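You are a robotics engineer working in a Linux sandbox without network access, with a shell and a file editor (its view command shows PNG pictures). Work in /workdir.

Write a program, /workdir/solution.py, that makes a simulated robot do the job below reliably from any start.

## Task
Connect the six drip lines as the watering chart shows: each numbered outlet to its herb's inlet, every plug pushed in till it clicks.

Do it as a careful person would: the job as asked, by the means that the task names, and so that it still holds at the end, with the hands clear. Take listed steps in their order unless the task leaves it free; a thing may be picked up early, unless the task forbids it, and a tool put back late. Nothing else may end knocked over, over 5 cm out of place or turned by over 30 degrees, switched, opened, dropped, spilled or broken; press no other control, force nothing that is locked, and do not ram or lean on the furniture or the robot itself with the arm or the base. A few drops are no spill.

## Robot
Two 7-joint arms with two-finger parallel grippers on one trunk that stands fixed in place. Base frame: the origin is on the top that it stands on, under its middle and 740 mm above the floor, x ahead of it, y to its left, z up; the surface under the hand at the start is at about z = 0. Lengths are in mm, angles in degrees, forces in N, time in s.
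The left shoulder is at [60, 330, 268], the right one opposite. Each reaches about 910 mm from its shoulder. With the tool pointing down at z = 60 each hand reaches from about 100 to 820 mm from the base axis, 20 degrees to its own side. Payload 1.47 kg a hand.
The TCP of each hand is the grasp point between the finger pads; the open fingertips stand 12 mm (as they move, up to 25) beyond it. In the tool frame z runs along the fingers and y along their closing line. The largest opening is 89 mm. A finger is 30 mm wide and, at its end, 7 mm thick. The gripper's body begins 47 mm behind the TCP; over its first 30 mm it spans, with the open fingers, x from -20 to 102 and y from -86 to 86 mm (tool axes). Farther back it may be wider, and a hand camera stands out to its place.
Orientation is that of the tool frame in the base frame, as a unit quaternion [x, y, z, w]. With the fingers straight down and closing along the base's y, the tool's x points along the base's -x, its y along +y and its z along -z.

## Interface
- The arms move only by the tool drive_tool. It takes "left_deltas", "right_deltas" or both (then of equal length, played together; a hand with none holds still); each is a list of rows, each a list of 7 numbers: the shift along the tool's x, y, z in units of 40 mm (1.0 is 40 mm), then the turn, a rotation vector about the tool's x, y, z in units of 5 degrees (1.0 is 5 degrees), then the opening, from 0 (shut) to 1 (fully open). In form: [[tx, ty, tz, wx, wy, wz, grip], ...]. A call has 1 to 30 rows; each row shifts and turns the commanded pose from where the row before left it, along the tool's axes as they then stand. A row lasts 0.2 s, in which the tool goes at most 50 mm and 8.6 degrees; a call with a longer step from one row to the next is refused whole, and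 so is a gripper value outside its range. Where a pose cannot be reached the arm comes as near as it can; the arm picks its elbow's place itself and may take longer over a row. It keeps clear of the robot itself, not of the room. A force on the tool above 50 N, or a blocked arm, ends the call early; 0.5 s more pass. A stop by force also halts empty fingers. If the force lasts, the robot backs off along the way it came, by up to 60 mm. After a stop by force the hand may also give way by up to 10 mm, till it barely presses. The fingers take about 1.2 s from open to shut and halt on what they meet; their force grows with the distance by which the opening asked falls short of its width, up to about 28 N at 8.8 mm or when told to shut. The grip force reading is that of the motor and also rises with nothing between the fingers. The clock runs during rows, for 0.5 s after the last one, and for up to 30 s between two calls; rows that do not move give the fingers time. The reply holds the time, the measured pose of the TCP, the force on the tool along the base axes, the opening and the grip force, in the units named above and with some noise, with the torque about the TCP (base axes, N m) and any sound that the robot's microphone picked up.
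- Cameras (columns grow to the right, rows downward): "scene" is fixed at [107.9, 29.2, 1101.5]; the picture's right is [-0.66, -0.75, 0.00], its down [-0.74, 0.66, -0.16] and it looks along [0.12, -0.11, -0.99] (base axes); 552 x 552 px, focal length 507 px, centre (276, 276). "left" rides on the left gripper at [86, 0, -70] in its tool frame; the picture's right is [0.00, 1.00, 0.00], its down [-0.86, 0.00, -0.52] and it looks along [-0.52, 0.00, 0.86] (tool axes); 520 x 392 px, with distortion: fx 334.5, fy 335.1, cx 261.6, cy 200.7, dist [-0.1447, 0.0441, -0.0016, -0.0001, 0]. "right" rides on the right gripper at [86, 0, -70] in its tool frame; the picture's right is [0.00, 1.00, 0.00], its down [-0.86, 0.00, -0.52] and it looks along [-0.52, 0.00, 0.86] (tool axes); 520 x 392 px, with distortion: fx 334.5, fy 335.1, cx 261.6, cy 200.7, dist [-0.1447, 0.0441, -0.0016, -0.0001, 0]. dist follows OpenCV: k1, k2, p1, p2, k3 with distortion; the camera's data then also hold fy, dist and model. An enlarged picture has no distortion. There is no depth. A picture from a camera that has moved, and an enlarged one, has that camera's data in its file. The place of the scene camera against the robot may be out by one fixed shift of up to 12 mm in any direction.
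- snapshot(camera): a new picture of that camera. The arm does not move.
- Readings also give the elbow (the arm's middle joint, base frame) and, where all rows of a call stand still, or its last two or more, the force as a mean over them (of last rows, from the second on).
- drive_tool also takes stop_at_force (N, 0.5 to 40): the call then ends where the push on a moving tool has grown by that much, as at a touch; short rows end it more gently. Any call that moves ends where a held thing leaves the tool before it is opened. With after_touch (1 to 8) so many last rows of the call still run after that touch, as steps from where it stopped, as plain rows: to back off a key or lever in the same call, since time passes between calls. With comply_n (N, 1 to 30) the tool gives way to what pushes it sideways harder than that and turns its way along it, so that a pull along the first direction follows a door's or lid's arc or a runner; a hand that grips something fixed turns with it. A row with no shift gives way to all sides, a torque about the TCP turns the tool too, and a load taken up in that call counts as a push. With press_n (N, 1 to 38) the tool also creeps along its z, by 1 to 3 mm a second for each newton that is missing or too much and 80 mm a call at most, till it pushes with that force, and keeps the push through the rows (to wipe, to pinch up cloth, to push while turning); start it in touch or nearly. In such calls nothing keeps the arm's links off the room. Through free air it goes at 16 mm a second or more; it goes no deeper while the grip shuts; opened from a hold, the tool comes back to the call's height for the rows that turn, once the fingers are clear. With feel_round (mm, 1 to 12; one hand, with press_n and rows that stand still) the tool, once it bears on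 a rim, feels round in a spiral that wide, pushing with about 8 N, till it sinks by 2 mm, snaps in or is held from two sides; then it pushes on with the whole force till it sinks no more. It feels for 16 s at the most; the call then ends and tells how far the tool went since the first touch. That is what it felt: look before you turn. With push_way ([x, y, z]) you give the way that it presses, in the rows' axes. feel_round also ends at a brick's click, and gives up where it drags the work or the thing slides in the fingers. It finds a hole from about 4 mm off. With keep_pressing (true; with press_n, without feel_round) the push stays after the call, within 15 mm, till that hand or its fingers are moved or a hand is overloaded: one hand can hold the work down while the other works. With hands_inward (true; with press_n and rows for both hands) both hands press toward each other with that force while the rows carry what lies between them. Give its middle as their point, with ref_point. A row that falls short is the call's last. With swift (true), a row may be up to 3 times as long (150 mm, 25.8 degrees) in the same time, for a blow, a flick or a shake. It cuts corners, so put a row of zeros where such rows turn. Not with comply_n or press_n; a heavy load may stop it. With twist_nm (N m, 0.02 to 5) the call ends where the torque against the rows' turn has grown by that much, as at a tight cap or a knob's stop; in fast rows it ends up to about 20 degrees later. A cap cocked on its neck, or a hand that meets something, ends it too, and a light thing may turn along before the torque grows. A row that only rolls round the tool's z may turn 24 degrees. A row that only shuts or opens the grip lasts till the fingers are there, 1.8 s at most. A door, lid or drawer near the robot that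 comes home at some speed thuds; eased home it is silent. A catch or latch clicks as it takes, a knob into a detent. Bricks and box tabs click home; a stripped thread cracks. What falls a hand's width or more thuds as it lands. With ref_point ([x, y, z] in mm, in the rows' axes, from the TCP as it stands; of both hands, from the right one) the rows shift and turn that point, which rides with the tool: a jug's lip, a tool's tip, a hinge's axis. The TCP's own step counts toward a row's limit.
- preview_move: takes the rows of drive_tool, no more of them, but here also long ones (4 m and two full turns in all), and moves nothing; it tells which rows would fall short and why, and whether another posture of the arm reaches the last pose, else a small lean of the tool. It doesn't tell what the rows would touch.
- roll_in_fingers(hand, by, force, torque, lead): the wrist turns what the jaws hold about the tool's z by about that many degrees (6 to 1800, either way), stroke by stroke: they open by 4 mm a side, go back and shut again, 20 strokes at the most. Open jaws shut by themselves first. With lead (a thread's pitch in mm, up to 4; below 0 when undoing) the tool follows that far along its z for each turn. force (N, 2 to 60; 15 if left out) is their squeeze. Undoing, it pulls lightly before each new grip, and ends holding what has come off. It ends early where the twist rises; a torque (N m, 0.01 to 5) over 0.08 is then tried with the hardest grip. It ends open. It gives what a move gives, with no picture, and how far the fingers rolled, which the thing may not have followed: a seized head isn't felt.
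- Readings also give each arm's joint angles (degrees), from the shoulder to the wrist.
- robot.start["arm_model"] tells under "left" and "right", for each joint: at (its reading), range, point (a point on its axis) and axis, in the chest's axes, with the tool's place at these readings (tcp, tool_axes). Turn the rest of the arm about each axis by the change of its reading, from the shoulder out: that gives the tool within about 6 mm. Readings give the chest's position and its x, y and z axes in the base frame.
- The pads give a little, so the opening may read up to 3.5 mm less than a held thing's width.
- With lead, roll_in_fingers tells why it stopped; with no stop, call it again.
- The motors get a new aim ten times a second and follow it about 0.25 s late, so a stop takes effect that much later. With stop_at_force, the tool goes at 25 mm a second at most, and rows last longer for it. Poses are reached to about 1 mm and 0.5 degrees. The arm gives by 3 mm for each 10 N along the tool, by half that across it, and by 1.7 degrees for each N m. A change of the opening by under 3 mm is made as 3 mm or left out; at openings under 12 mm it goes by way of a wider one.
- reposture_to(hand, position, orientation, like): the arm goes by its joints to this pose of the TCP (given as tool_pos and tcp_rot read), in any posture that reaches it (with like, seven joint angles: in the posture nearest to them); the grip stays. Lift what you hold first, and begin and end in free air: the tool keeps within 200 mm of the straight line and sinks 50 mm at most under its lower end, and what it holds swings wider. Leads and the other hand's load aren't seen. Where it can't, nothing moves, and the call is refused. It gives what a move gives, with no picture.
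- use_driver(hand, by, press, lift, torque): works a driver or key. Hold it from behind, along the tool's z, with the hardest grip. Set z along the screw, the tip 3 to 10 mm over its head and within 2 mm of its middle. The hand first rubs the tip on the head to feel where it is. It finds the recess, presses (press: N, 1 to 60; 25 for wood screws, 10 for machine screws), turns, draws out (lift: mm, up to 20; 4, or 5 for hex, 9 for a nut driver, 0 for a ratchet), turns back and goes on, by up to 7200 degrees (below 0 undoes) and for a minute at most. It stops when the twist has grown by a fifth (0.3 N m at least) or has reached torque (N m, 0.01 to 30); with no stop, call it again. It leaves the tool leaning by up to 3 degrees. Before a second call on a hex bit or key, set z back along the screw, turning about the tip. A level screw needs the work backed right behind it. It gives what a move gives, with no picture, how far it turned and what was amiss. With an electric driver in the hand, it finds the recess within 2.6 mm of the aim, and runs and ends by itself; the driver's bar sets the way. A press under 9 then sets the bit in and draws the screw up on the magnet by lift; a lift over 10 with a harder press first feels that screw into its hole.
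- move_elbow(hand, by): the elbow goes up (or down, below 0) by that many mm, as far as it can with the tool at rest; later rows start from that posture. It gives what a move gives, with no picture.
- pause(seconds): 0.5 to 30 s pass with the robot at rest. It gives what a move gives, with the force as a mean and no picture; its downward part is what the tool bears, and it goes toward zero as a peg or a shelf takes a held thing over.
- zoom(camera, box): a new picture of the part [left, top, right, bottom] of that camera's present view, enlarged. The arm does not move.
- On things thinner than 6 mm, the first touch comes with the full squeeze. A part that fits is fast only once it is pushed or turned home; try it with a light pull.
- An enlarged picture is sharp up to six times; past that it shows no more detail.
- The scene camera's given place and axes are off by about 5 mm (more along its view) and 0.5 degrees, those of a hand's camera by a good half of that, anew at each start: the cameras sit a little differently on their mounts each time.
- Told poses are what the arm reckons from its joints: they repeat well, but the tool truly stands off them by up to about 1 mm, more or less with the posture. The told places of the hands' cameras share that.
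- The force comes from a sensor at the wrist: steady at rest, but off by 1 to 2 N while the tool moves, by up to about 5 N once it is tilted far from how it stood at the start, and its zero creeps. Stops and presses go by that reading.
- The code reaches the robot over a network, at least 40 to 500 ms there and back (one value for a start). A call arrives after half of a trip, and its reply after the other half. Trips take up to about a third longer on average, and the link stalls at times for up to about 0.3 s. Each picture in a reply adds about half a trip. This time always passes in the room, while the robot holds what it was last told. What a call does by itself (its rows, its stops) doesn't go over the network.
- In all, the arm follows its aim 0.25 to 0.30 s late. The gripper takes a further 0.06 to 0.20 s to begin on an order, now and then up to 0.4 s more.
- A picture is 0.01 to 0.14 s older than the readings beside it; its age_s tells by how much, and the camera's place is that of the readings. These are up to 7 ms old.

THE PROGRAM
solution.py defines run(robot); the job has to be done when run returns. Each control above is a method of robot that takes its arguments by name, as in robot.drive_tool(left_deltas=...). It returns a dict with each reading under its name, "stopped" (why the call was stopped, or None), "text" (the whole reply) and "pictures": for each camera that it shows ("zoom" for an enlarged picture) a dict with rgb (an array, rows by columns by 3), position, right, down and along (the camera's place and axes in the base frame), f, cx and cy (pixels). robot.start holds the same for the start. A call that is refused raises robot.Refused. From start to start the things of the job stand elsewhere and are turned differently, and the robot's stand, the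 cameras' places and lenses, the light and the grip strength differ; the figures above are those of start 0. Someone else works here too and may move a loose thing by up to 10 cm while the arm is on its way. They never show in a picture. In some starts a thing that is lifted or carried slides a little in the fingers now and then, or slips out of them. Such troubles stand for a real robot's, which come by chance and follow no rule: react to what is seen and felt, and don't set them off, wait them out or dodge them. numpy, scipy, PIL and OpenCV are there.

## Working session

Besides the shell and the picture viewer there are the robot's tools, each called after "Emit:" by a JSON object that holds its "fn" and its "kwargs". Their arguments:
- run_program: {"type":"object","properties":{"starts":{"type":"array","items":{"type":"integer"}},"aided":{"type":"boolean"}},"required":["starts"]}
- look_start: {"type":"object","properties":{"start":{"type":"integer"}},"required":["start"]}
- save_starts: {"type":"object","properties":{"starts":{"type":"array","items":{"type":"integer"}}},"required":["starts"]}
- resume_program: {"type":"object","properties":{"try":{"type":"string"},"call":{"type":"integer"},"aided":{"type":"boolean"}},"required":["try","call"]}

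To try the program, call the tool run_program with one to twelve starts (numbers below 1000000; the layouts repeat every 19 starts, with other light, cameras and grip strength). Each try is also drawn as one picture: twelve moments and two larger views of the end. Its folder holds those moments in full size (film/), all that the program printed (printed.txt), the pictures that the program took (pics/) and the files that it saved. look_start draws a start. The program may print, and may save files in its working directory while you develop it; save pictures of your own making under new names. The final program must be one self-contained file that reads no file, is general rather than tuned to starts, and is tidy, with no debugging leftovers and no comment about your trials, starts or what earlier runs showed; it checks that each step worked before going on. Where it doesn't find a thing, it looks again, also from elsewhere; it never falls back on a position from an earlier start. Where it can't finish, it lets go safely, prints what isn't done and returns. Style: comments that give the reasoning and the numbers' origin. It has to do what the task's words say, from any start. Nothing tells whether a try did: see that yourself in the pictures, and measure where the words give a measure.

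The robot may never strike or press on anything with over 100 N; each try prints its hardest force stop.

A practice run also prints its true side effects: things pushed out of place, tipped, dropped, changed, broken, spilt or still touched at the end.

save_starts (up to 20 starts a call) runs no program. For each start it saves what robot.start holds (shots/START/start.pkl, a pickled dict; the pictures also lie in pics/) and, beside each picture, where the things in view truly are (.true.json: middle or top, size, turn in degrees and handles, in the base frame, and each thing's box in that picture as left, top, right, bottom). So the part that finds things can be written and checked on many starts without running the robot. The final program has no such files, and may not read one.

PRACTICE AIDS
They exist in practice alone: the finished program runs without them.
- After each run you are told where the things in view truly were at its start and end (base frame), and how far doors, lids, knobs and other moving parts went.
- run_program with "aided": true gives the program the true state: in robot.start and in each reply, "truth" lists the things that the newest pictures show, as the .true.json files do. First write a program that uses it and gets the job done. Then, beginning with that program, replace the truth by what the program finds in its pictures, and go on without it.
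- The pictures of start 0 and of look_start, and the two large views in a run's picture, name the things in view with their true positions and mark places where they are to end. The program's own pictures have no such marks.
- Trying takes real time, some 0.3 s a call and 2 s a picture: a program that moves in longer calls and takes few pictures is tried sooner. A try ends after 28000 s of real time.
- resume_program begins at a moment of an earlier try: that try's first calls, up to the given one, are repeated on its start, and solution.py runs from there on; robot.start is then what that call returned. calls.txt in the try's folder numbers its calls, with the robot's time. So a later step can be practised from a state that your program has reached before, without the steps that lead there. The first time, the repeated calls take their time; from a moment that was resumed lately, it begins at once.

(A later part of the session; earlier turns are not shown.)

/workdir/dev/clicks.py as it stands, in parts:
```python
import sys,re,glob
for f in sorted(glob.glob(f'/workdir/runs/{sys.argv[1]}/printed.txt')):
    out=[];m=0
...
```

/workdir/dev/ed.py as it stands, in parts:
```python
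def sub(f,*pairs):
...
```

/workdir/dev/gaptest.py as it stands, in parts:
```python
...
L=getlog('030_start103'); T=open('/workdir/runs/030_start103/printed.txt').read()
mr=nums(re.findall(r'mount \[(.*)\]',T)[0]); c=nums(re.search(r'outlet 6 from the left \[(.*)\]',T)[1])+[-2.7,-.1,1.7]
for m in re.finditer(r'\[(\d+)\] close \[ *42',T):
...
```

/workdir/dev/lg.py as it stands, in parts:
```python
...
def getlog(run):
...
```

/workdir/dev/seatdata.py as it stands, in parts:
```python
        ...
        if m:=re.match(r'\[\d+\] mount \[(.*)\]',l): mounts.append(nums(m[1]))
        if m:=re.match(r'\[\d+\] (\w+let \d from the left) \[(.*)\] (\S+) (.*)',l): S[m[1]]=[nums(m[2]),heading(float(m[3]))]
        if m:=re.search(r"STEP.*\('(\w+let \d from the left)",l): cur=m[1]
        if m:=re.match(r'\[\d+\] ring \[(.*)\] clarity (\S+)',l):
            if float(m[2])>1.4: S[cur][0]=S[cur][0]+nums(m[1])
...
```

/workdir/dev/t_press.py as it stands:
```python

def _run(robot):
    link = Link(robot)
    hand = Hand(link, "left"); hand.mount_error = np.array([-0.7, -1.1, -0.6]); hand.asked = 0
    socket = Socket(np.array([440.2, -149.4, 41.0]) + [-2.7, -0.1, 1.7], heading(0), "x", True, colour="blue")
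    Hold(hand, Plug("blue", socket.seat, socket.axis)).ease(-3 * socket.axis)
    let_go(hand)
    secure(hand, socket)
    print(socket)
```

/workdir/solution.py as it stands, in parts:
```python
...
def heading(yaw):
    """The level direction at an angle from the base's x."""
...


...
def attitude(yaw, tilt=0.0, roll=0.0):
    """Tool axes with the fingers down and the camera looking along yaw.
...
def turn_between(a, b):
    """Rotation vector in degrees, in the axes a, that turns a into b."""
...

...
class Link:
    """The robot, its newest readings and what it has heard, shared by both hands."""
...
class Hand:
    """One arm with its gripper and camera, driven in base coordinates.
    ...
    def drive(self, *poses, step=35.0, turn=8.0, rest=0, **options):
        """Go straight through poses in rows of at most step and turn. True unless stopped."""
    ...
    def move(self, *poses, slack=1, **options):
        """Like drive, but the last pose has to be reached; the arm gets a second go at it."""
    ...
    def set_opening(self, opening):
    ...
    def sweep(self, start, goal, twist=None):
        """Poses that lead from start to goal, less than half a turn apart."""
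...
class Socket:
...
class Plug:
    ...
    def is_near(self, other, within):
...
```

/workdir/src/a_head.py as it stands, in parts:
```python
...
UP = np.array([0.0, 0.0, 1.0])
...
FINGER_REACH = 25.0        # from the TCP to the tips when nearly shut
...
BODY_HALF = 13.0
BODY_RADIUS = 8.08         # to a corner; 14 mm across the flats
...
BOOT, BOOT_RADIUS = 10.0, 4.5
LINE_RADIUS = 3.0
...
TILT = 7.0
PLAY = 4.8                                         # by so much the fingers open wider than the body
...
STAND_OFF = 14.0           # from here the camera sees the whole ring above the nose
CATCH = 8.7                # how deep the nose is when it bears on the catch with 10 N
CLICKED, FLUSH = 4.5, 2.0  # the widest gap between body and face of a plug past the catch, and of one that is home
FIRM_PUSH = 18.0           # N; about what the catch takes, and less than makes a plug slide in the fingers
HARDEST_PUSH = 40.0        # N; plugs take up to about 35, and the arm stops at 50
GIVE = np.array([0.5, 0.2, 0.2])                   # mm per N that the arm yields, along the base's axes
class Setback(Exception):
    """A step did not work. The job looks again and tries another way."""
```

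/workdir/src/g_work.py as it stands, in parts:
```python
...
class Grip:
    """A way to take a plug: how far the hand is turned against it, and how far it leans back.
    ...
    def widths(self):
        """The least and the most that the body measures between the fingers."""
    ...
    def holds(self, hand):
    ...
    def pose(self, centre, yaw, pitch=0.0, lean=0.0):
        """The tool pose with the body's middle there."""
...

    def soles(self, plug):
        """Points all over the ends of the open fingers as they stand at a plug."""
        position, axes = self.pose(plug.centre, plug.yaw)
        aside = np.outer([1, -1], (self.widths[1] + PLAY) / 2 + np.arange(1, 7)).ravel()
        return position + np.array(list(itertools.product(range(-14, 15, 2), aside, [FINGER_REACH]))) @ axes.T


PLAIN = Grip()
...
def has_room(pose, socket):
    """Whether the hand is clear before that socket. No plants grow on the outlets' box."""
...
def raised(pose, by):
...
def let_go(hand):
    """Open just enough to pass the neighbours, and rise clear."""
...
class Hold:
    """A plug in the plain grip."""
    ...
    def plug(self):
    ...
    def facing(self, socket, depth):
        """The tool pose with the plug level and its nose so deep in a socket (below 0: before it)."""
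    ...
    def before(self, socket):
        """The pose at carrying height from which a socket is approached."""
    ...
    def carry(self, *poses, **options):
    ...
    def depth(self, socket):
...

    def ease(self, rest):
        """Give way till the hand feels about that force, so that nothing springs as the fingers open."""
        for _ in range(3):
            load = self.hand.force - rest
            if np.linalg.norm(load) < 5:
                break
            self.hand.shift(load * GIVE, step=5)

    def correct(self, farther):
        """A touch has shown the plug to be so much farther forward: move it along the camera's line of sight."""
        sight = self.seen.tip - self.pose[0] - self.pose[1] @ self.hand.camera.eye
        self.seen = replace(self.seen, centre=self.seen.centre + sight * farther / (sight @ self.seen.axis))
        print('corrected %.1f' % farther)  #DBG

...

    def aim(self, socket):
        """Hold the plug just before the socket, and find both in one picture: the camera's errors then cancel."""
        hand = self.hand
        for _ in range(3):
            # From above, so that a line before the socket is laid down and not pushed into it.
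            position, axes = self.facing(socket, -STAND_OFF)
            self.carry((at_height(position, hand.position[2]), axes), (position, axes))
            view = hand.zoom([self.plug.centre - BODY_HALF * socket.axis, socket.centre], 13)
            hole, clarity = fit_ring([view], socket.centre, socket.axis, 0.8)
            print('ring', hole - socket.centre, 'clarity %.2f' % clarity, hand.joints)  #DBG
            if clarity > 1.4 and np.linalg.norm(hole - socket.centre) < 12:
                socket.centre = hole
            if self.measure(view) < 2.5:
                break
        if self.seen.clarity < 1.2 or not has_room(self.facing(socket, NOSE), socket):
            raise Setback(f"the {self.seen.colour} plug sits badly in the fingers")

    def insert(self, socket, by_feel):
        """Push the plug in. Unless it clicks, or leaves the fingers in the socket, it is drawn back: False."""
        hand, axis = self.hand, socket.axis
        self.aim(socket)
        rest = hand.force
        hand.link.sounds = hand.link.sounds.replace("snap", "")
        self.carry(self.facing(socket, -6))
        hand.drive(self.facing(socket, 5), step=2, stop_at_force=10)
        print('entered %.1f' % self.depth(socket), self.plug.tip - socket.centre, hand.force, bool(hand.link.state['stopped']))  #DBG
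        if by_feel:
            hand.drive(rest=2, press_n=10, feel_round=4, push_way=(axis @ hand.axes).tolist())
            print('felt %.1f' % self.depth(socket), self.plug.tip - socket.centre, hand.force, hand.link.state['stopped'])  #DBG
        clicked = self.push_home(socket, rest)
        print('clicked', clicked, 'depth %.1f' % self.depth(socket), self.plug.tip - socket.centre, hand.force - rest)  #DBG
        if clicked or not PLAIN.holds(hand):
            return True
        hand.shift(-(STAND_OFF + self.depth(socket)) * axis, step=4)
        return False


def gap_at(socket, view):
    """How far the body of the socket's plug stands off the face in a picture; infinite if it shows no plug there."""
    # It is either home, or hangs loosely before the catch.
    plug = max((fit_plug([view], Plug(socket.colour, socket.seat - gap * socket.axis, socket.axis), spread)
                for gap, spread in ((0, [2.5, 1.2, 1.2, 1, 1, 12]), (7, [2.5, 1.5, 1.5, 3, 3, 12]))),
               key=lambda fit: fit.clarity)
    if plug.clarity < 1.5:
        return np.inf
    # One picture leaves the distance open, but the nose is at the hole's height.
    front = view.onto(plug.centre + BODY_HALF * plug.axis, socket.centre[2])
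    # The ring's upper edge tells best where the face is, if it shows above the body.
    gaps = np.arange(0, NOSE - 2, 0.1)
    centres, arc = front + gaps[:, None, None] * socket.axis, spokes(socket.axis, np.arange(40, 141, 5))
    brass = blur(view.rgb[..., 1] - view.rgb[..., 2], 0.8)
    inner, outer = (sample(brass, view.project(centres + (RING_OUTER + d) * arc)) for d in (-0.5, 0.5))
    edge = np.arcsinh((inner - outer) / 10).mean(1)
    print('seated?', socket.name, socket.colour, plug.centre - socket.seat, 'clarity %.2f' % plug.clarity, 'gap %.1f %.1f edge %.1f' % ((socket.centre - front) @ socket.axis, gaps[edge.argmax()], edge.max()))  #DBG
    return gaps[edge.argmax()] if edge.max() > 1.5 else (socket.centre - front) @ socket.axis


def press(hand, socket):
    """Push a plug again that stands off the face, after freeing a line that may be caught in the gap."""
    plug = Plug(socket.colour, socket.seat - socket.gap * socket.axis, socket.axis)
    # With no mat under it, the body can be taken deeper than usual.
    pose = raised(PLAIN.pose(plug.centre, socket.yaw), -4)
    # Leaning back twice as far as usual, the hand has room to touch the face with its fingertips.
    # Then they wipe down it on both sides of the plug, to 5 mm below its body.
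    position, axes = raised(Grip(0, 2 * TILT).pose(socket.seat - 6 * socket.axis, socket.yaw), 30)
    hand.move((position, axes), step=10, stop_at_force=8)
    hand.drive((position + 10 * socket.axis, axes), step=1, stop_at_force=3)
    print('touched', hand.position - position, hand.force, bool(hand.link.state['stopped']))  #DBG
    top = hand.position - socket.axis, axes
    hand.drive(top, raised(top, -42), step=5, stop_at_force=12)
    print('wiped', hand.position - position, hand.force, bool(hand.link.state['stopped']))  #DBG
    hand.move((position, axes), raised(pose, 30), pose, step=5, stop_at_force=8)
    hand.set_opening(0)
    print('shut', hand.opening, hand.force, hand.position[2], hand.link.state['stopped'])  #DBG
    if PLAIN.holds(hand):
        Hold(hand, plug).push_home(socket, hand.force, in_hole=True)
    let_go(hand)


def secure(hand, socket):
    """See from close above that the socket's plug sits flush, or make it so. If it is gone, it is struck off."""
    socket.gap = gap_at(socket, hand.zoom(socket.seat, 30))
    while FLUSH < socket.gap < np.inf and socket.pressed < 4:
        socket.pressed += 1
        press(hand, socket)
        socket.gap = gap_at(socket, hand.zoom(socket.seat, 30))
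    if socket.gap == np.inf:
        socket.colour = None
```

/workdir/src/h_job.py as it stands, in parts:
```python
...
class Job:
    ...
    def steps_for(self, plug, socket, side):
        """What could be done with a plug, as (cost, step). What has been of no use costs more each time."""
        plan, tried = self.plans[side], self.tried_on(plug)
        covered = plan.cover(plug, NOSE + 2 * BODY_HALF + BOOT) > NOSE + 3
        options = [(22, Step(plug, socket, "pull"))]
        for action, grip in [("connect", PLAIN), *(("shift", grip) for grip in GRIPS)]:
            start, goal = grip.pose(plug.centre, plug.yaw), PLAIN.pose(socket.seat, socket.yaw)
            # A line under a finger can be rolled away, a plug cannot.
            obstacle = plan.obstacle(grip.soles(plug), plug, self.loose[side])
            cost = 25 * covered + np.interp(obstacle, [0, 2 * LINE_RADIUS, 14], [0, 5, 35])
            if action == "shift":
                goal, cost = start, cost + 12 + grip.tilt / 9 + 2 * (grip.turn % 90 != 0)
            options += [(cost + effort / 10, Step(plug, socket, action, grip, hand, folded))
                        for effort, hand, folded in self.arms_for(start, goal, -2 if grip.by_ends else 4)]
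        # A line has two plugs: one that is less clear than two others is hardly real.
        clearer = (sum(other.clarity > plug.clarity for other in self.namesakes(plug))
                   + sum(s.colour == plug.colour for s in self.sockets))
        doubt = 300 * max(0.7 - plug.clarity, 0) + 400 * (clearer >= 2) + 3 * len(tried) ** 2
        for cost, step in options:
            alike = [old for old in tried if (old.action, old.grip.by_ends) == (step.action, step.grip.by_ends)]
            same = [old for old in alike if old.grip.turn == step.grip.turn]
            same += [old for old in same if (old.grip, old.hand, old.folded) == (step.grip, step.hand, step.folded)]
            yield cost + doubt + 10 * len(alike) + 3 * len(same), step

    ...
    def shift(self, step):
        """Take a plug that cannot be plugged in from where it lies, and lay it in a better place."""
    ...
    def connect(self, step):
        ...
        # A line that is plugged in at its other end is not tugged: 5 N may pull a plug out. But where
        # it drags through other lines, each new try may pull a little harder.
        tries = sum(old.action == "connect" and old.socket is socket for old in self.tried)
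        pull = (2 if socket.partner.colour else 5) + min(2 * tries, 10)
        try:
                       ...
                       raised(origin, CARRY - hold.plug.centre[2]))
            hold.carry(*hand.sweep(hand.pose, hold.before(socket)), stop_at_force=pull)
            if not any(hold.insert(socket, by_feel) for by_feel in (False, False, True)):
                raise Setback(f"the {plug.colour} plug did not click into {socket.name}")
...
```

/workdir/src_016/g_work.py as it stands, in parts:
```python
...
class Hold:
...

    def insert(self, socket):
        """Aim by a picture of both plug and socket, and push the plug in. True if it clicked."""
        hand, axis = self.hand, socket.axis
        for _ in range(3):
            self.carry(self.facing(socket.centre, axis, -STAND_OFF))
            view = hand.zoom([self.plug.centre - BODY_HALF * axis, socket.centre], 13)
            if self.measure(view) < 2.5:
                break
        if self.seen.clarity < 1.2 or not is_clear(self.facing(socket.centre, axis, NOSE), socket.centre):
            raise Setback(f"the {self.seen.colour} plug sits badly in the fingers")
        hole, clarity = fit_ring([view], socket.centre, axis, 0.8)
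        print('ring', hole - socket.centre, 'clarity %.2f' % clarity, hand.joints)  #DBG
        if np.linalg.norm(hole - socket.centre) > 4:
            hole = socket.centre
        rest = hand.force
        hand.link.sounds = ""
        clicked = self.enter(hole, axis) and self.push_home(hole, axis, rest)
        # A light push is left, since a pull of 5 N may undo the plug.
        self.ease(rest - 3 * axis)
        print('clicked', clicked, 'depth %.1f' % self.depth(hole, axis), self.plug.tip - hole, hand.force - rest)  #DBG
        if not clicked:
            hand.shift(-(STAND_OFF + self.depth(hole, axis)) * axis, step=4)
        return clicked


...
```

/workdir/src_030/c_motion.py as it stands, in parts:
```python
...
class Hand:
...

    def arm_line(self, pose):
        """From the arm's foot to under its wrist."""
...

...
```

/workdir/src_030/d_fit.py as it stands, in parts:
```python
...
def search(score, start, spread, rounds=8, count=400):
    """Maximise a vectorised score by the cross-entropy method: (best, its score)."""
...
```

```bash
cd /workdir && cat > dev/retries.py <<'EOF'
import glob,re,numpy as np,sys
n=lambda s: np.array([float(v) for v in s.split()])
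for f in sorted(sum([glob.glob(f'runs/{g}/printed.txt') for g in sys.argv[1:]],[])):
    for blk in re.split(r'(?=\[\d+\] STEP)',open(f).read())[1:]:
        if 'clicked False' not in blk or 'start128' in f and '032' in f: continue
        print(f.split('/')[1],blk.split()[0],blk.split()[4],re.search(r"'(\w+let \d)",blk)[1],'shut',re.search(r'shut (\S+)',blk)[1],*re.findall(r'Trying again: the \w+ plug (.{0,14})',blk))
        for att in re.findall(r'(?s)\[\d+\] ring .*?clicked \w+',blk):
            l=[l for l in att.split('\n') if 'in hand' in l][-1]; tr=re.search(r'true \[(.*)\] tilt (\S+)',l)
            P=[(float(d),n(l),n(t)) for d,l,t in re.findall(r'push (\S+) \[(.*?)\] \[.*?\] \[(.*?)\]',att)]
            q=[p for p in P if -p[1][0]>7] or P[-1:]; mx=max(P,key=lambda p:-p[1][0])
            print('    ',l.split()[0],'op',re.search(r'opening (\S+)',l)[1],(n(tr[1]).tolist(),tr[2]) if tr else '','F' if 'felt' in att else '','7N@%.1f'%q[0][0],'max %d,%d,%d@%.1f'%(*mx[1],mx[0]),'end %.0f,%.0f,%.0f'%tuple(P[-1][2]),att.split()[-1][0])
EOF
python3 dev/retries.py '026*' '030*' '032*' | tr -d "'" | sed 's/, /,/g'
```

```text
026_start1 [375] white inlet 4 shut 13.7
     [391] op 14.1   7N@2.7 max -12,0,7@2.7 end 3,-0,-0 F
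     [401] op 13.7   7N@11.6 max -8,0,1@15.5 end 16,-0,-2 T
026_start14 [161] yellow outlet 3 shut 16.0
     [174] op 16.0 ([-0.6,-0.5,-1.5],90)  7N@3.8 max -12,-2,4@3.8 end 4,0,-1 F
     [182] op 16.0 ([-4.7,-0.6,1.0],88)  7N@11.5 max -20,-1,2@13.1 end 17,0,-3 T
026_start14 [611] green inlet 6 shut 16.0
     [625] op 16.0 ([-0.9,0.4,-1.2],90)  7N@3.1 max -10,-1,3@3.1 end 3,0,-0 F
     [634] op 16.0 ([-3.4,0.2,1.5],88)  7N@11.1 max -18,-1,4@12.3 end 16,0,-2 T
026_start15 [223] orange inlet 3 shut 15.7 did not click 
     [239] op 14.8 ([6.1,-0.7,-3.2],99)  7N@1.2 max -13,0,4@1.4 end 1,1,-1 F
     [246] op 14.0 ([7.6,-0.1,-4.2],97)  7N@-3.1 max -15,-1,6@-3.0 end -3,1,0 F
     [256] op 14.0 ([6.4,1.0,-3.7],97) F 7N@4.9 max -13,-1,4@5.0 end 5,1,1 F
026_start18 [550] yellow inlet 1 shut 15.7 has slipped ou
     [571] op 14.7 ([0.3,-0.7,-1.1],95)  7N@2.3 max -14,1,3@2.3 end 2,-0,-0 F
     [579] op 14.7 ([3.3,-0.6,-1.3],97)  7N@-0.0 max -11,1,2@3.3 end 3,1,1 F
026_start2 [222] green inlet 4 shut 16.0 sits badly in 
     [236] op 16.0 ([-0.3,-0.7,-0.6],90)  7N@8.0 max -28,1,0@22.0 end 22,-0,-4 F
026_start7 [187] green outlet 6 shut 16.1
     [201] op 16.1 ([-0.1,-0.8,1.1],90)  7N@3.1 max -12,1,2@3.1 end 3,-1,0 F
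     [211] op 16.1 ([-1.9,-0.9,2.6],89)  7N@11.7 max -16,0,0@16.1 end 16,0,-3 T
030_start101 [614] green inlet 6 shut 16.0
     [627] op 16.0 ([0.7,-0.2,0.4],91)  7N@3.3 max -10,0,4@3.3 end 3,-0,-1 F
     [635] op 16.0 ([-3.5,-0.4,3.1],90)  7N@5.7 max -23,1,3@17.6 end 18,0,-3 T
030_start103 [324] blue outlet 6 shut 15.9 has slipped ou
     [338] op 14.8 ([0.8,-0.2,0.2],92)  7N@7.9 max -14,3,5@10.4 end 10,-1,2 F
030_start107 [272] blue inlet 3 shut 16.0
     [293] op 16.0 ([-0.1,-0.7,-0.7],90)  7N@3.4 max -13,0,1@3.4 end 3,-0,-1 F
     [303] op 16.0 ([-3.6,-0.8,2.1],91)  7N@10.6 max -22,0,1@16.9 end 17,0,-3 T
030_start112 [32] white outlet 2 shut 16.1 sits badly in 
     [48] op 16.1   7N@3.2 max -13,1,3@3.3 end 3,-1,-0 F
     [60] op 16.1   7N@8.5 max -35,0,0@22.1 end 24,-0,-3 F
030_start113 [513] red inlet 2 shut 16.0
     [526] op 16.0 ([0.5,-0.9,-1.8],90)  7N@2.6 max -14,1,5@3.2 end 3,-0,-0 F
     [535] op 16.0 ([-3.2,-0.3,0.6],89)  7N@9.8 max -21,0,3@15.5 end 16,-0,-2 T
030_start126 [32] white outlet 2 shut 16.0
     [46] op 16.0   7N@2.5 max -10,2,5@2.5 end 2,-0,0 F
     [54] op 16.0   7N@6.2 max -11,0,1@6.2 end 6,-1,-1 F
     [65] op 16.0  F 7N@14.3 max -18,0,2@18.9 end 19,0,-5 T
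032_start103 [68] orange outlet 5 shut 15.9
     [81] op 15.9 ([0.8,0.3,0.0],89)  7N@3.0 max -14,0,6@3.0 end 3,1,-0 F
     [89] op 15.9 ([-3.8,-0.2,3.9],89)  7N@9.8 max -26,0,0@17.7 end 18,0,-4 T
032_start116 [560] red inlet 2 shut 13.7 did not click 
     [582] op 13.9 ([-2.1,0.8,-0.1],92)  7N@9.8 max -33,0,2@13.2 end 16,-1,-4 F
     [605] op 13.7 ([6.3,0.6,-4.6],96)  7N@-2.8 max -11,0,2@-2.1 end -2,-0,-1 F
     [614] op 13.9 ([4.7,0.1,-3.4],96) F 7N@0.8 max -12,1,3@0.8 end 1,0,0 F
032_start119 [518] yellow inlet 2 shut 16.0 sits badly in 
     [541] op 14.1 ([3.2,0.2,-3.1],109)  7N@2.9 max -10,0,2@2.9 end 3,0,-1 F
032_start120 [68] orange outlet 5 shut 17.2
     [83] op 16.4 ([1.8,-1.4,-1.6],90)  7N@5.3 max -10,0,0@6.1 end 6,0,-1 F
     [92] op 14.1 ([-0.0,-0.9,-0.8],95)  7N@7.0 max -21,-2,4@13.1 end 13,1,-1 T
032_start120 [275] blue outlet 6 shut 16.0 did not stay i
     [296] op 16.0 ([-1.7,-0.7,-0.2],88)  7N@6.1 max -10,1,0@6.1 end 6,-1,-1 F
     [305] op 16.0 ([-3.9,0.1,0.9],89)  7N@8.2 max -25,-1,3@13.1 end 24,-6,6 F
032_start122 [281] blue outlet 6 shut 16.0
     [295] op 16.0 ([-0.4,-0.3,-0.6],90)  7N@2.4 max -11,3,1@2.4 end 2,-1,-1 F
     [303] op 16.0 ([1.3,0.6,-1.2],90)  7N@2.5 max -10,4,4@2.5 end 2,0,0 F
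     [310] op 16.0 ([-4.0,0.9,2.0],90) F 7N@13.7 max -19,2,1@17.7 end 18,-0,-3 T
032_start122 [582] red inlet 2 shut 16.0 sits badly in 
     [602] op 16.0 ([-0.6,-0.9,-0.5],90)  7N@6.0 max -30,0,0@19.9 end 20,0,-2 F
032_start123 [143] yellow outlet 3 shut 16.0
     [156] op 16.0 ([-1.1,-0.0,0.5],90)  7N@4.8 max -11,-1,1@5.5 end 6,0,-1 F
     [165] op 16.0 ([-4.4,0.1,1.7],90)  7N@5.4 max -11,0,2@5.4 end 5,-0,-0 F
     [173] op 16.0 ([-5.7,-0.2,3.9],89) F 7N@13.1 max -26,-1,1@20.0 end 20,0,-4 T
032_start123 [283] blue outlet 6 shut 16.0 did not click 
     [299] op 16.0 ([0.7,-0.2,-1.5],90)  7N@3.1 max -10,5,3@3.1 end 3,0,-1 F
     [307] op 16.0 ([-3.3,-0.1,1.1],89)  7N@5.9 max -12,4,2@5.9 end 6,-1,-0 F
     [319] op 16.0 ([-3.7,0.2,2.4],85) F 7N@10.5 max -32,0,0@25.7 end 26,-0,-0 F
032_start123 [395] orange inlet 3 shut 13.9
     [411] op 13.6 ([-0.2,0.1,-0.5],89)  7N@3.1 max -10,0,4@3.1 end 3,-1,-0 F
     [420] op 13.6 ([-2.9,-0.3,1.0],90)  7N@6.4 max -19,0,0@14.4 end 14,-1,-1 T
032_start123 [643] yellow inlet 1 shut 16.0 did not click 
     [679] op 13.9 ([0.8,1.8,-3.7],108)  7N@2.2 max -11,-1,0@2.2 end 2,-1,-2 F
     [688] op 13.9 ([-0.2,1.7,-4.1],123)  7N@4.8 max -10,0,0@4.8 end 5,0,-1 F
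     [696] op 13.9 ([-2.9,1.7,-2.5],122) F 7N@15.5 max -29,0,-2@20.9 end 24,1,-4 F
```

```bash
cd /workdir && grep -h "felt" runs/0[23]*/printed.txt | sed -E 's/.*\] (stopped in row [0-9]+ \(\w+ hand\): )?//' | cut -c1-110 | sort | uniq -c; python3 - <<'EOF'
exec(open('/workdir/dev/lg.py').read())
import re
np.set_printoptions(precision=2)
L=getlog('032_start122'); r=[e for e in L if 'feel_round' in e[1]][0][2]; print([k for k in r if not k.startswith(('left','right'))]); print([l for l in r['text'].split('\n') if not l.startswith(('left','right_','chest'))])
n=lambda s: np.array([float(v) for v in s.split()])
S=[]
for f in sorted(glob.glob('runs/026*/printed.txt')+glob.glob('runs/03[02]*/printed.txt')):
    for blk in re.split(r'(?=\[\d+\] STEP)',open(f).read())[1:]:
        a=re.search(r'(?s)ring .*?clicked \w+',blk)
        if a:
            e=re.search(r'entered \S+ \[(.*?)\]',a[0]); p=re.search(r'push \S+ \[(.*?)\]',a[0])
            S.append([*n(e[1]),*n(p[1]),a[0].endswith('True'),"'left'" in blk[:150]])
S=np.array(S)
for ok in (1,0):
  for left in (1,0):
    g=(S[:,6]==ok)&(S[:,7]==left)&((S[:,0]<4)|(ok==1)); print(ok,left,g.sum(),S[g,:6].mean(0),S[g,:6].std(0))
g=(S[:,6]==1)&(np.linalg.norm(S[:,4:6],axis=1)>1.5); print(g.sum(),'up',(S[g,5]>1).sum(),'down',(S[g,5]<-1).sum(),'left',(S[g,4]>1).sum(),'right',(S[g,4]<-1).sum())
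EOF
```

```text
      4 None
      7 it sank and bears again, or is held from two sides; the commanded pose is now the measured one
['stopped', 'text', 'time', 'the left tool went since the first touch', 'chest position', 'chest axes', 'stopped in row 2 (left hand)', 'truth', 'pictures']
['time: 539.1', 'the left tool went since the first touch: [5.9, -0.1, 0.6]', 'stopped in row 2 (left hand): it sank and bears again, or is held from two sides; the commanded pose is now the measured one']
1 1 200 [ 3.74 -0.03 -0.54 -2.5  -0.05 -0.27] [0.54 0.33 0.3  1.17 0.82 0.97]
1 0 202 [ 3.81 -0.02 -0.57 -2.81 -0.02 -0.1 ] [0.59 0.32 0.33 1.33 0.67 1.02]
0 1 14 [ 2.71 -0.3  -0.41 -4.65  0.26  0.81] [0.73 0.64 0.42 1.66 1.08 1.2 ]
0 0 9 [ 3.1   0.16 -0.63 -4.4   0.13  0.7 ] [0.46 0.46 0.54 1.63 0.68 1.8 ]
77 up 29 down 33 left 17 right 17
```

```bash
cd /workdir && python3 - <<'EOF'
exec(open('/workdir/dev/ed.py').read())
sub('a_head.py','''CATCH = 8.7                # how deep the nose is when it bears on the catch with 10 N
''','''MOUTH, CATCH = 2.8, 8.1    # how deep the nose seems to be when it bears on the socket's rim, and on the catch
''')
sub('g_work.py',
('    def correct(self, farther):','    def aim(self, socket):'),'''    def correct(self, socket):
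        """Take the nose to be touching the rim. That fixes its place on the camera's line of sight."""
        farther = MOUTH - self.depth(socket)
        sight = self.seen.tip - self.pose[0] - self.pose[1] @ self.hand.camera.eye
        self.seen = replace(self.seen, centre=self.seen.centre + sight * farther / (sight @ self.seen.axis))
        print('corrected %.1f' % farther)  #DBG

    def has_entered(self, socket):
        return self.depth(socket) > (MOUTH + CATCH) / 2

    def is_lodged(self, socket):
        """Whether the nose is in the hole, and so cannot be moved to either side."""
        aside, forces = np.cross(UP, socket.axis), []
        for by in (2.5, -5, 2.5):
            self.hand.shift(by * aside)
            forces.append(self.hand.force @ aside)
        print('lodged?', np.array(forces))  #DBG
        return forces[1] - forces[0] > 8

    def push_home(self, socket, rest, in_hole=False):
        """Push harder step by step till the plug is home, or bears on the rim. True if it has clicked."""
        hand, axis = self.hand, socket.axis
        axes, clicked = self.facing(socket, 0)[1], False
        for _ in range(22):
            load = hand.force - rest
            push = -load @ axis
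            print('   push %.1f' % self.depth(socket), load, turn_between(axes, hand.axes), self.plug.tip - socket.centre)  #DBG
            if push > (FIRM_PUSH if clicked else GRIPPED_PUSH if in_hole or self.has_entered(socket) else 9):
                break
            # The plug may roll out of the fingers, or slide back through them till the hand nears the boxes.
            if not (PLAIN.holds(hand) and has_room((hand.position - axis, axes), socket)):
                break
            # The click comes before the end of the way, so at least one more step follows it.
            clicked = "snap" in hand.link.sounds
            # Under load the arm bends sideways too; steer so that the push stays straight.
            if not hand.drive((hand.position + 2.5 * axis + (load + push * axis) * GIVE, axes), step=2):
                break
        # A light push is left, since a pull of 5 N may undo the plug.
        self.ease(rest - 3 * axis)
        return "snap" in hand.link.sounds

''',
('    def insert(self, socket, by_feel):','def gap_at('),'''    def insert(self, socket):
        """Push the plug in. If it may be let go there, True; if not, it is drawn back."""
        hand, axis = self.hand, socket.axis
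        self.aim(socket)
        rest = hand.force
        hand.link.sounds = hand.link.sounds.replace("snap", "")
        self.carry(self.facing(socket, -6))
        hand.drive(self.facing(socket, 5), step=2, stop_at_force=10)
        print('entered %.1f' % self.depth(socket), self.plug.tip - socket.centre, hand.force, bool(hand.link.state['stopped']))  #DBG
        clicked = self.push_home(socket, rest)
        if not (clicked or self.has_entered(socket)):
            self.correct(socket)
            hand.drive(rest=2, press_n=10, feel_round=4, push_way=(axis @ hand.axes).tolist())
            print('felt %.1f' % self.depth(socket), self.plug.tip - socket.centre, hand.force, hand.link.state['stopped'])  #DBG
            clicked = self.push_home(socket, rest, in_hole="sank" in str(hand.link.state["stopped"]))
        print('clicked', clicked, 'depth %.1f' % self.depth(socket), self.plug.tip - socket.centre, hand.force - rest)  #DBG
        # A plug that sticks before the catch, or has left the fingers there, can be pressed home from behind.
        if clicked or not PLAIN.holds(hand) or self.has_entered(socket) and self.is_lodged(socket):
            return True
        hand.shift(-(STAND_OFF + self.depth(socket)) * axis, step=4)
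        return False


''',
('def press(hand, socket):','def secure('),'''def press(hand, socket):
    """Push a plug home that stands off the face, after freeing a line that may be caught in the gap."""
    # Leaning back twice as far as usual, the hand has room to touch the face with its fingertips.
    # Then they wipe down it on both sides of the plug, to 5 mm below its body.
    position, axes = raised(Grip(0, 2 * TILT).pose(socket.seat - 6 * socket.axis, socket.yaw), 30)
    hand.move((position, axes), step=10, stop_at_force=8)
    hand.drive((position + 10 * socket.axis, axes), step=1, stop_at_force=3)
    print('touched', hand.position - position, hand.force, bool(hand.link.state['stopped']))  #DBG
    top = hand.position - socket.axis, axes
    hand.drive(top, raised(top, -42), step=5, stop_at_force=12)
    print('wiped', hand.position - position, hand.force, bool(hand.link.state['stopped']))  #DBG
    # Upright and loosely round the boot, the fingers' edges bear on the body's back and cannot slip.
    # They are 30 mm wide, and set out from 3 mm behind it.
    behind = (socket.centre - (socket.gap + 2 * BODY_HALF + 18) * socket.axis + (FINGER_REACH - 10) * UP,
              attitude(socket.yaw))
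    hand.move((position, axes), raised(behind, 30), behind, step=5, stop_at_force=8)
    hand.set_opening(2 * BOOT_RADIUS + 0.5)
    print('behind', hand.position - socket.centre, hand.opening, hand.force)  #DBG
    hand.drive(rest=15, press_n=HARDEST_PUSH, push_way=(socket.axis @ hand.axes).tolist())
    print('pressed', hand.position - socket.centre, hand.opening, hand.force, hand.link.state['stopped'])  #DBG
    hand.move(behind, step=5)
    print('back', hand.position - socket.centre, hand.opening, hand.force)  #DBG
    let_go(hand)


''',
'''    def soles(self, plug):''','''    def pinches(self, plug, other):
        """Whether the nose of another plug would get between the fingers too."""
        position, axes = self.pose(plug.centre, plug.yaw)
        along, aside, _ = np.abs((other.tip - position) @ axes)
        return not other.is_near(plug, 15) and along < 17 and aside < (self.widths[1] + PLAY) / 2 + 3

    def soles(self, plug):''')
sub('a_head.py',('FIRM_PUSH =','GIVE ='),'''FIRM_PUSH = 18.0           # about what the catch takes
GRIPPED_PUSH = 26.0        # from here on a plug slides back through the fingers
HARDEST_PUSH = 38.0        # plugs take up to about 35 N, and the arm stops at 50
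''')
sub('h_job.py','''            cost = 25 * covered + np.interp(obstacle, [0, 2 * LINE_RADIUS, 14], [0, 5, 35])
''','''            cost = 25 * covered + np.interp(obstacle, [0, 2 * LINE_RADIUS, 14], [0, 5, 35])
            cost += 25 * any(grip.pinches(plug, other) for other in self.loose[side])
''','''            hold.carry(*hand.sweep(hand.pose, hold.before(socket)), stop_at_force=pull)
            if not any(hold.insert(socket, by_feel) for by_feel in (False, False, True)):''','''            if hand.opening > 2 * BODY_RADIUS + 0.1:
                raise Setback(f"something else came up with the {plug.colour} plug")
            hold.carry(*hand.sweep(hand.pose, hold.before(socket)), stop_at_force=pull)
            if not any(hold.insert(socket) for _ in range(3)):''')
EOF
cat > dev/mkpress.py <<'EOF'
# dev/mkpress.py RUN call : harness that goes on from a stuck push
import re,sys,numpy as np
n=lambda s:[float(v) for v in s.split()]
T=open(f'/workdir/runs/{sys.argv[1]}/printed.txt').read(); call=int(sys.argv[2])
L=[l for l in T.split('\n') if l.startswith('[') and int(l[1:l.index(']')])<=call]
k=max(i for i,l in enumerate(L) if 'STEP' in l); name,hand=re.search(r"\('(.*?)', '(\w+)'",L[k]).groups(); col=L[k].split()[4]
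m=n(re.findall(r'mount \[(.*)\]',T)[hand=='left']); g=re.search(r'\] '+name+r' \[(.*)\] (\S+)',T); c=np.array(n(g[1]))
for l in L[k:]:
    if (r:=re.search(r'ring \[(.*)\] clarity (\S+)',l)) and float(r[2])>1.4: c+=n(r[1])
open('/workdir/dev/t_press.py','w').write(f'''
def _run(robot):
    link = Link(robot)
    hand = Hand(link, "{hand}"); hand.mount_error = np.array({m}); hand.asked = 0
    socket = Socket(np.array({c.tolist()}), heading({g[2]}), "x", {name[0]=='o'}, colour="{col}")
    hold = Hold(hand, Plug("{col}", socket.seat, socket.axis)); hold.ease(-3 * socket.axis)
    if PLAIN.holds(hand) and not hold.is_lodged(socket): return
    let_go(hand)
    secure(hand, socket)
    print(socket.gap, [(t['centre'], t.get('tilt')) for t in robot.last['truth'] if t['name'] == "{col} plug"])
''')
EOF
python3 dev/mkpress.py 030_start103 345; cat src/*.py dev/rec.py dev/t_press.py > solution.py;  awk -F'[][]' '($2>=602 && $2<=622)' runs/032_start122/printed.txt | grep push | cut -c1-42 | tr '\n' ' '; awk -F'[][]' '($2>=582 && $2<=602)' runs/032_start116/printed.txt | grep push | cut -c1-42 | tr '\n' ' '
```

```text
[604]    push 3.7 [-2.8 -1.5 -0.9] [-0.2   [605]    push 4.2 [-5.6 -1.1 -0.8] [ 0.1   [606]    push 6.0 [-7.6 -0.6 -0.7] [0.1 0. [607]    push 7.6 [-10.   -1.4   1.1] [-0. [608]    push 8.1 [-13.7  -1.6   2.7] [-0. [609]    push 8.7 [-16.8  -0.3   2.1] [-0. [610]    push 9.2 [-19.7  -0.5   2.5] [-0. [611]    push 9.6 [-23.3  -0.2   2.5] [-0. [612]    push 10.1 [-26.8   0.3   2.4] [0. [613]    push 11.8 [-27.4  -0.5  -0.1] [-0 [614]    push 13.8 [-29.2  -0.1   0.9] [-0 [615]    push 15.9 [-30.1  -0.1   0.7] [-0 [616]    push 17.4 [-30.4   0.1   1.1] [-0 [617]    push 19.9 [-30.5   0.3  -0.6] [ 0 [584]    push 3.9 [-2.6  0.1  0. ] [ 0.2   [585]    push 5.2 [-3.3 -1.5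 -1.4] [-0.1   [586]    push 6.5 [-5.4 -0.9 -0.6] [-0.2   [587]    push 9.2 [-5.9 -1.   0.1] [-0.  - [588]    push 9.8 [-9.5 -1.7  1.6] [-0.1   [589]    push 10.6 [-12.7  -1.1   1.7] [ 0 [590]    push 11.0 [-16.7  -0.8   3.6] [ 0 [591]    push 11.5 [-21.1  -0.2   4.4] [-0 [592]    push 12.1 [-24.7  -1.1   5. ] [-0 [593]    push 12.2 [-27.3   0.3   2.3] [ 0 [594]    push 12.4 [-31.1  -1.4   5. ] [-0 [595]    push 13.2 [-33.1  -0.7   2.1] [-0 [596]    push 15.8 [-32.8   0.5   0.8] [ 0 
```

Emit:
{"fn": "resume_program", "kwargs": {"try": "030_start103", "call": 345, "aided": true}}

```text
start 103: the program ran to its end; ended at 722 s after 13 calls; force stops 0; side effects: blue drip line a is still touched; picture: runs/033_start103/film.png
truly, at the start (base frame, mm): red drip line middle [213.0, -107.0, 5.0]; red plug middle [206.0, 200.0, 9.0], turned -104.0 degrees; red plug middle [219.0, -414.0, 9.0], turned -44.0 degrees; blue drip line middle [243.0, -25.0, 5.0]; blue plug middle [240.0, 282.0, 9.0], turned -136.0 degrees; blue plug middle [246.0, -333.0, 9.0], turned -100.0 degrees; yellow drip line middle [276.0, -93.0, 5.0]; yellow plug middle [278.0, 215.0, 9.0], turned -44.0 degrees; yellow plug middle [273.0, -400.0, 9.0], turned -112.0 degrees; green drip line middle [318.0, -14.0, 5.0]; green plug middle [319.0, 293.0, 9.0], turned -77.0 degrees; green plug middle [317.0, -321.0, 9.0], turned -78.0 degrees; orange drip line middle [332.0, -85.0, 5.0]; orange plug middle [334.0, 222.0, 9.0], turned -41.0 degrees; orange plug middle [330.0, -392.0, 9.0], turned -110.0 degrees; white drip line middle [370.0, -25.0, 5.0]
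truly, at the end (base frame, mm): red drip line middle [249.0, 12.0, 14.0]; red plug middle [199.0, 208.0, 9.0], turned 180.0 degrees; red plug middle [428.0, 30.0, 42.0], turned 98.0 degrees; blue drip line middle [290.0, -121.0, 21.0]; blue plug middle [426.0, -149.0, 42.0], turned 82.0 degrees; blue plug middle [244.0, -346.0, 10.0], turned 179.0 degrees; yellow drip line middle [286.0, 128.0, 11.0]; yellow plug middle [428.0, -42.0, 42.0], turned 27.0 degrees; green drip line middle [328.0, -78.0, 18.0]; green plug middle [428.0, -78.0, 42.0], turned -83.0 degrees; green plug middle [308.0, -320.0, 9.0], turned 177.0 degrees; orange drip line middle [335.0, -11.0, 18.0]; orange plug middle [349.0, 240.0, 10.0], turned 14.0 degrees; orange plug middle [428.0, -114.0, 42.0], turned 124.0 degrees; white drip line middle [373.0, -110.0, 12.0]; white plug middle [428.0, -6.0, 42.0], turned 7.0 degrees
```

```bash
cd /workdir && cut -c1-170 $(ls -d runs/0* | tail -1)/printed.txt | head -30
```

```text
[5] seated? x blue [-3.1  0.8 -2.8] clarity 3.73 gap 4.5 6.2 edge 2.9
[7] touched [ 4.7  0.  -0.3] [-1.   0.3 -0.2] True
[8] wiped [  3.6  -0.4 -41.7] [-0.3  0.4 -0.2] False
[10] behind [-50.2   0.6  14.2] 10.0 [-0.5  0.4  0.1]
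[11] pressed [-43.5  -4.4  13.1] 12.0 [-37.9  12.1  11.7] None
Traceback (most recent call last):
  File "solution.py", line 1732, in run
    try: _run(r)
         ~~~~^^^
  File "solution.py", line 1752, in _run
    secure(hand, socket)
    ~~~~~~^^^^^^^^^^^^^^
  File "solution.py", line 1285, in secure
    press(hand, socket)
    ~~~~~^^^^^^^^^^^^^^
  File "solution.py", line 1275, in press
    hand.move(behind, step=5)
    ~~~~~~~~~^^^^^^^^^^^^^^^^
  File "solution.py", line 302, in move
    raise Setback(self.link.state["stopped"] or f"the {self.name} arm fell short")
<run_path>.Setback: the left arm fell short
[13] Traceback (most recent call last):
  File "solution.py", line 1732, in run
    try: _run(r)
         ~~~~^^^
  File "solution.py", line 1752, in _run
    secure(hand, socket)
    ~~~~~~^^^^^^^^^^^^^^
  File "solution.py", line 1285, in secure
    press(hand, socket)
```

```bash
cd /workdir && python3 - <<'EOF'
exec(open('/workdir/dev/ed.py').read())
sub('g_work.py',
('    def ease(self, rest):','    def correct(self'),'',
'self.ease(rest - 3 * axis)','hand.ease(rest - 3 * axis)',
'''            load = hand.force - rest
            push = -load @ axis
            print('   push %.1f' % self.depth(socket), load,''','''            push = (rest - hand.force) @ axis
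            print('   push %.1f' % self.depth(socket), hand.force - rest,''',
'''            # Under load the arm bends sideways too; steer so that the push stays straight.
            if not hand.drive((hand.position + 2.5 * axis + (load + push * axis) * GIVE, axes), step=2):
''','''            if not hand.push_on(axis, axes, rest):
''',
('    hand.drive(rest=15, press_n',"    print('back'"),'''    rest = hand.force
    for _ in range(22):
        print('   press', hand.position - socket.centre, hand.opening, hand.force - rest)  #DBG
        if not ((rest - hand.force) @ socket.axis < HARDEST_PUSH and has_room(hand.pose, socket)
                and hand.push_on(socket.axis, behind[1], rest)):
            break
    hand.ease(rest)
''')
sub('c_motion.py','''    def arm_line(self, pose):''','''    def push_on(self, way, axes, rest):
        """One more short step of a push. Under load the arm bends sideways too, which this steers against."""
        load = self.force - rest
        return self.drive((self.position + 2.5 * way + (load - load @ way * way) * GIVE, axes), step=2)

    def ease(self, rest):
        """Give way till the hand feels about that force, so that nothing springs as the fingers open."""
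        for _ in range(3):
            load = self.force - rest
            if np.linalg.norm(load) < 5:
                break
            self.shift(load * GIVE, step=5)

    def arm_line(self, pose):''')
sub('a_head.py','HARDEST_PUSH = 38.0','HARDEST_PUSH = 36.0')
EOF
sed -i 's/hold.ease/hand.ease/' dev/mkpress.py; python3 dev/mkpress.py 032_start122 612; cat src/*.py dev/rec.py dev/t_press.py > solution.py
```

```text
(no output)
```

Emit:
{"fn": "resume_program", "kwargs": {"try": "032_start122", "call": 612, "aided": true}}

```text
start 122: the program ran to its end; ended at 1039 s after 6 calls; force stops 0; side effects: red drip line a is still touched; picture: runs/034_start122/film.png
truly, at the start (base frame, mm): red drip line middle [213.0, -107.0, 5.0]; red plug middle [206.0, 200.0, 9.0], turned -104.0 degrees; red plug middle [219.0, -414.0, 9.0], turned -44.0 degrees; blue drip line middle [243.0, -25.0, 5.0]; blue plug middle [240.0, 282.0, 9.0], turned -136.0 degrees; blue plug middle [246.0, -333.0, 9.0], turned -100.0 degrees; yellow drip line middle [276.0, -93.0, 5.0]; yellow plug middle [278.0, 215.0, 9.0], turned -44.0 degrees; yellow plug middle [273.0, -400.0, 9.0], turned -112.0 degrees; green drip line middle [318.0, -14.0, 5.0]; green plug middle [319.0, 293.0, 9.0], turned -77.0 degrees; green plug middle [317.0, -321.0, 9.0], turned -78.0 degrees; orange drip line middle [332.0, -85.0, 5.0]; orange plug middle [334.0, 222.0, 9.0], turned -41.0 degrees; orange plug middle [330.0, -392.0, 9.0], turned -110.0 degrees; white drip line middle [370.0, -25.0, 5.0]
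truly, at the end (base frame, mm): red drip line middle [286.0, 88.0, 22.0]; red plug middle [424.0, 229.0, 41.0], turned 1.0 degrees; red plug middle [428.0, 30.0, 42.0], turned 71.0 degrees; blue drip line middle [306.0, -187.0, 21.0]; blue plug middle [428.0, -150.0, 42.0], turned -109.0 degrees; blue plug middle [428.0, -350.0, 42.0], turned -95.0 degrees; yellow drip line middle [321.0, -4.0, 17.0]; yellow plug middle [275.0, 255.0, 9.0], turned 9.0 degrees; yellow plug middle [428.0, -42.0, 42.0], turned 15.0 degrees; green drip line middle [300.0, -82.0, 20.0]; green plug middle [428.0, -78.0, 42.0], turned -19.0 degrees; green plug middle [306.0, -280.0, 9.0], turned 175.0 degrees; orange drip line middle [349.0, -51.0, 37.0]; orange plug middle [428.0, 130.0, 42.0], turned -90.0 degrees; orange plug middle [428.0, -114.0, 42.0], turned 120.0 degrees; white drip line middle [356.0, -129.0, 19.0]
```

```bash
cd /workdir && cut -c1-170 $(ls -d runs/0* | tail -1)/printed.txt | head -30
```

```text
[6] lodged? [-3.5  4.4  1.2]
                                                                                                                                                                          
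```

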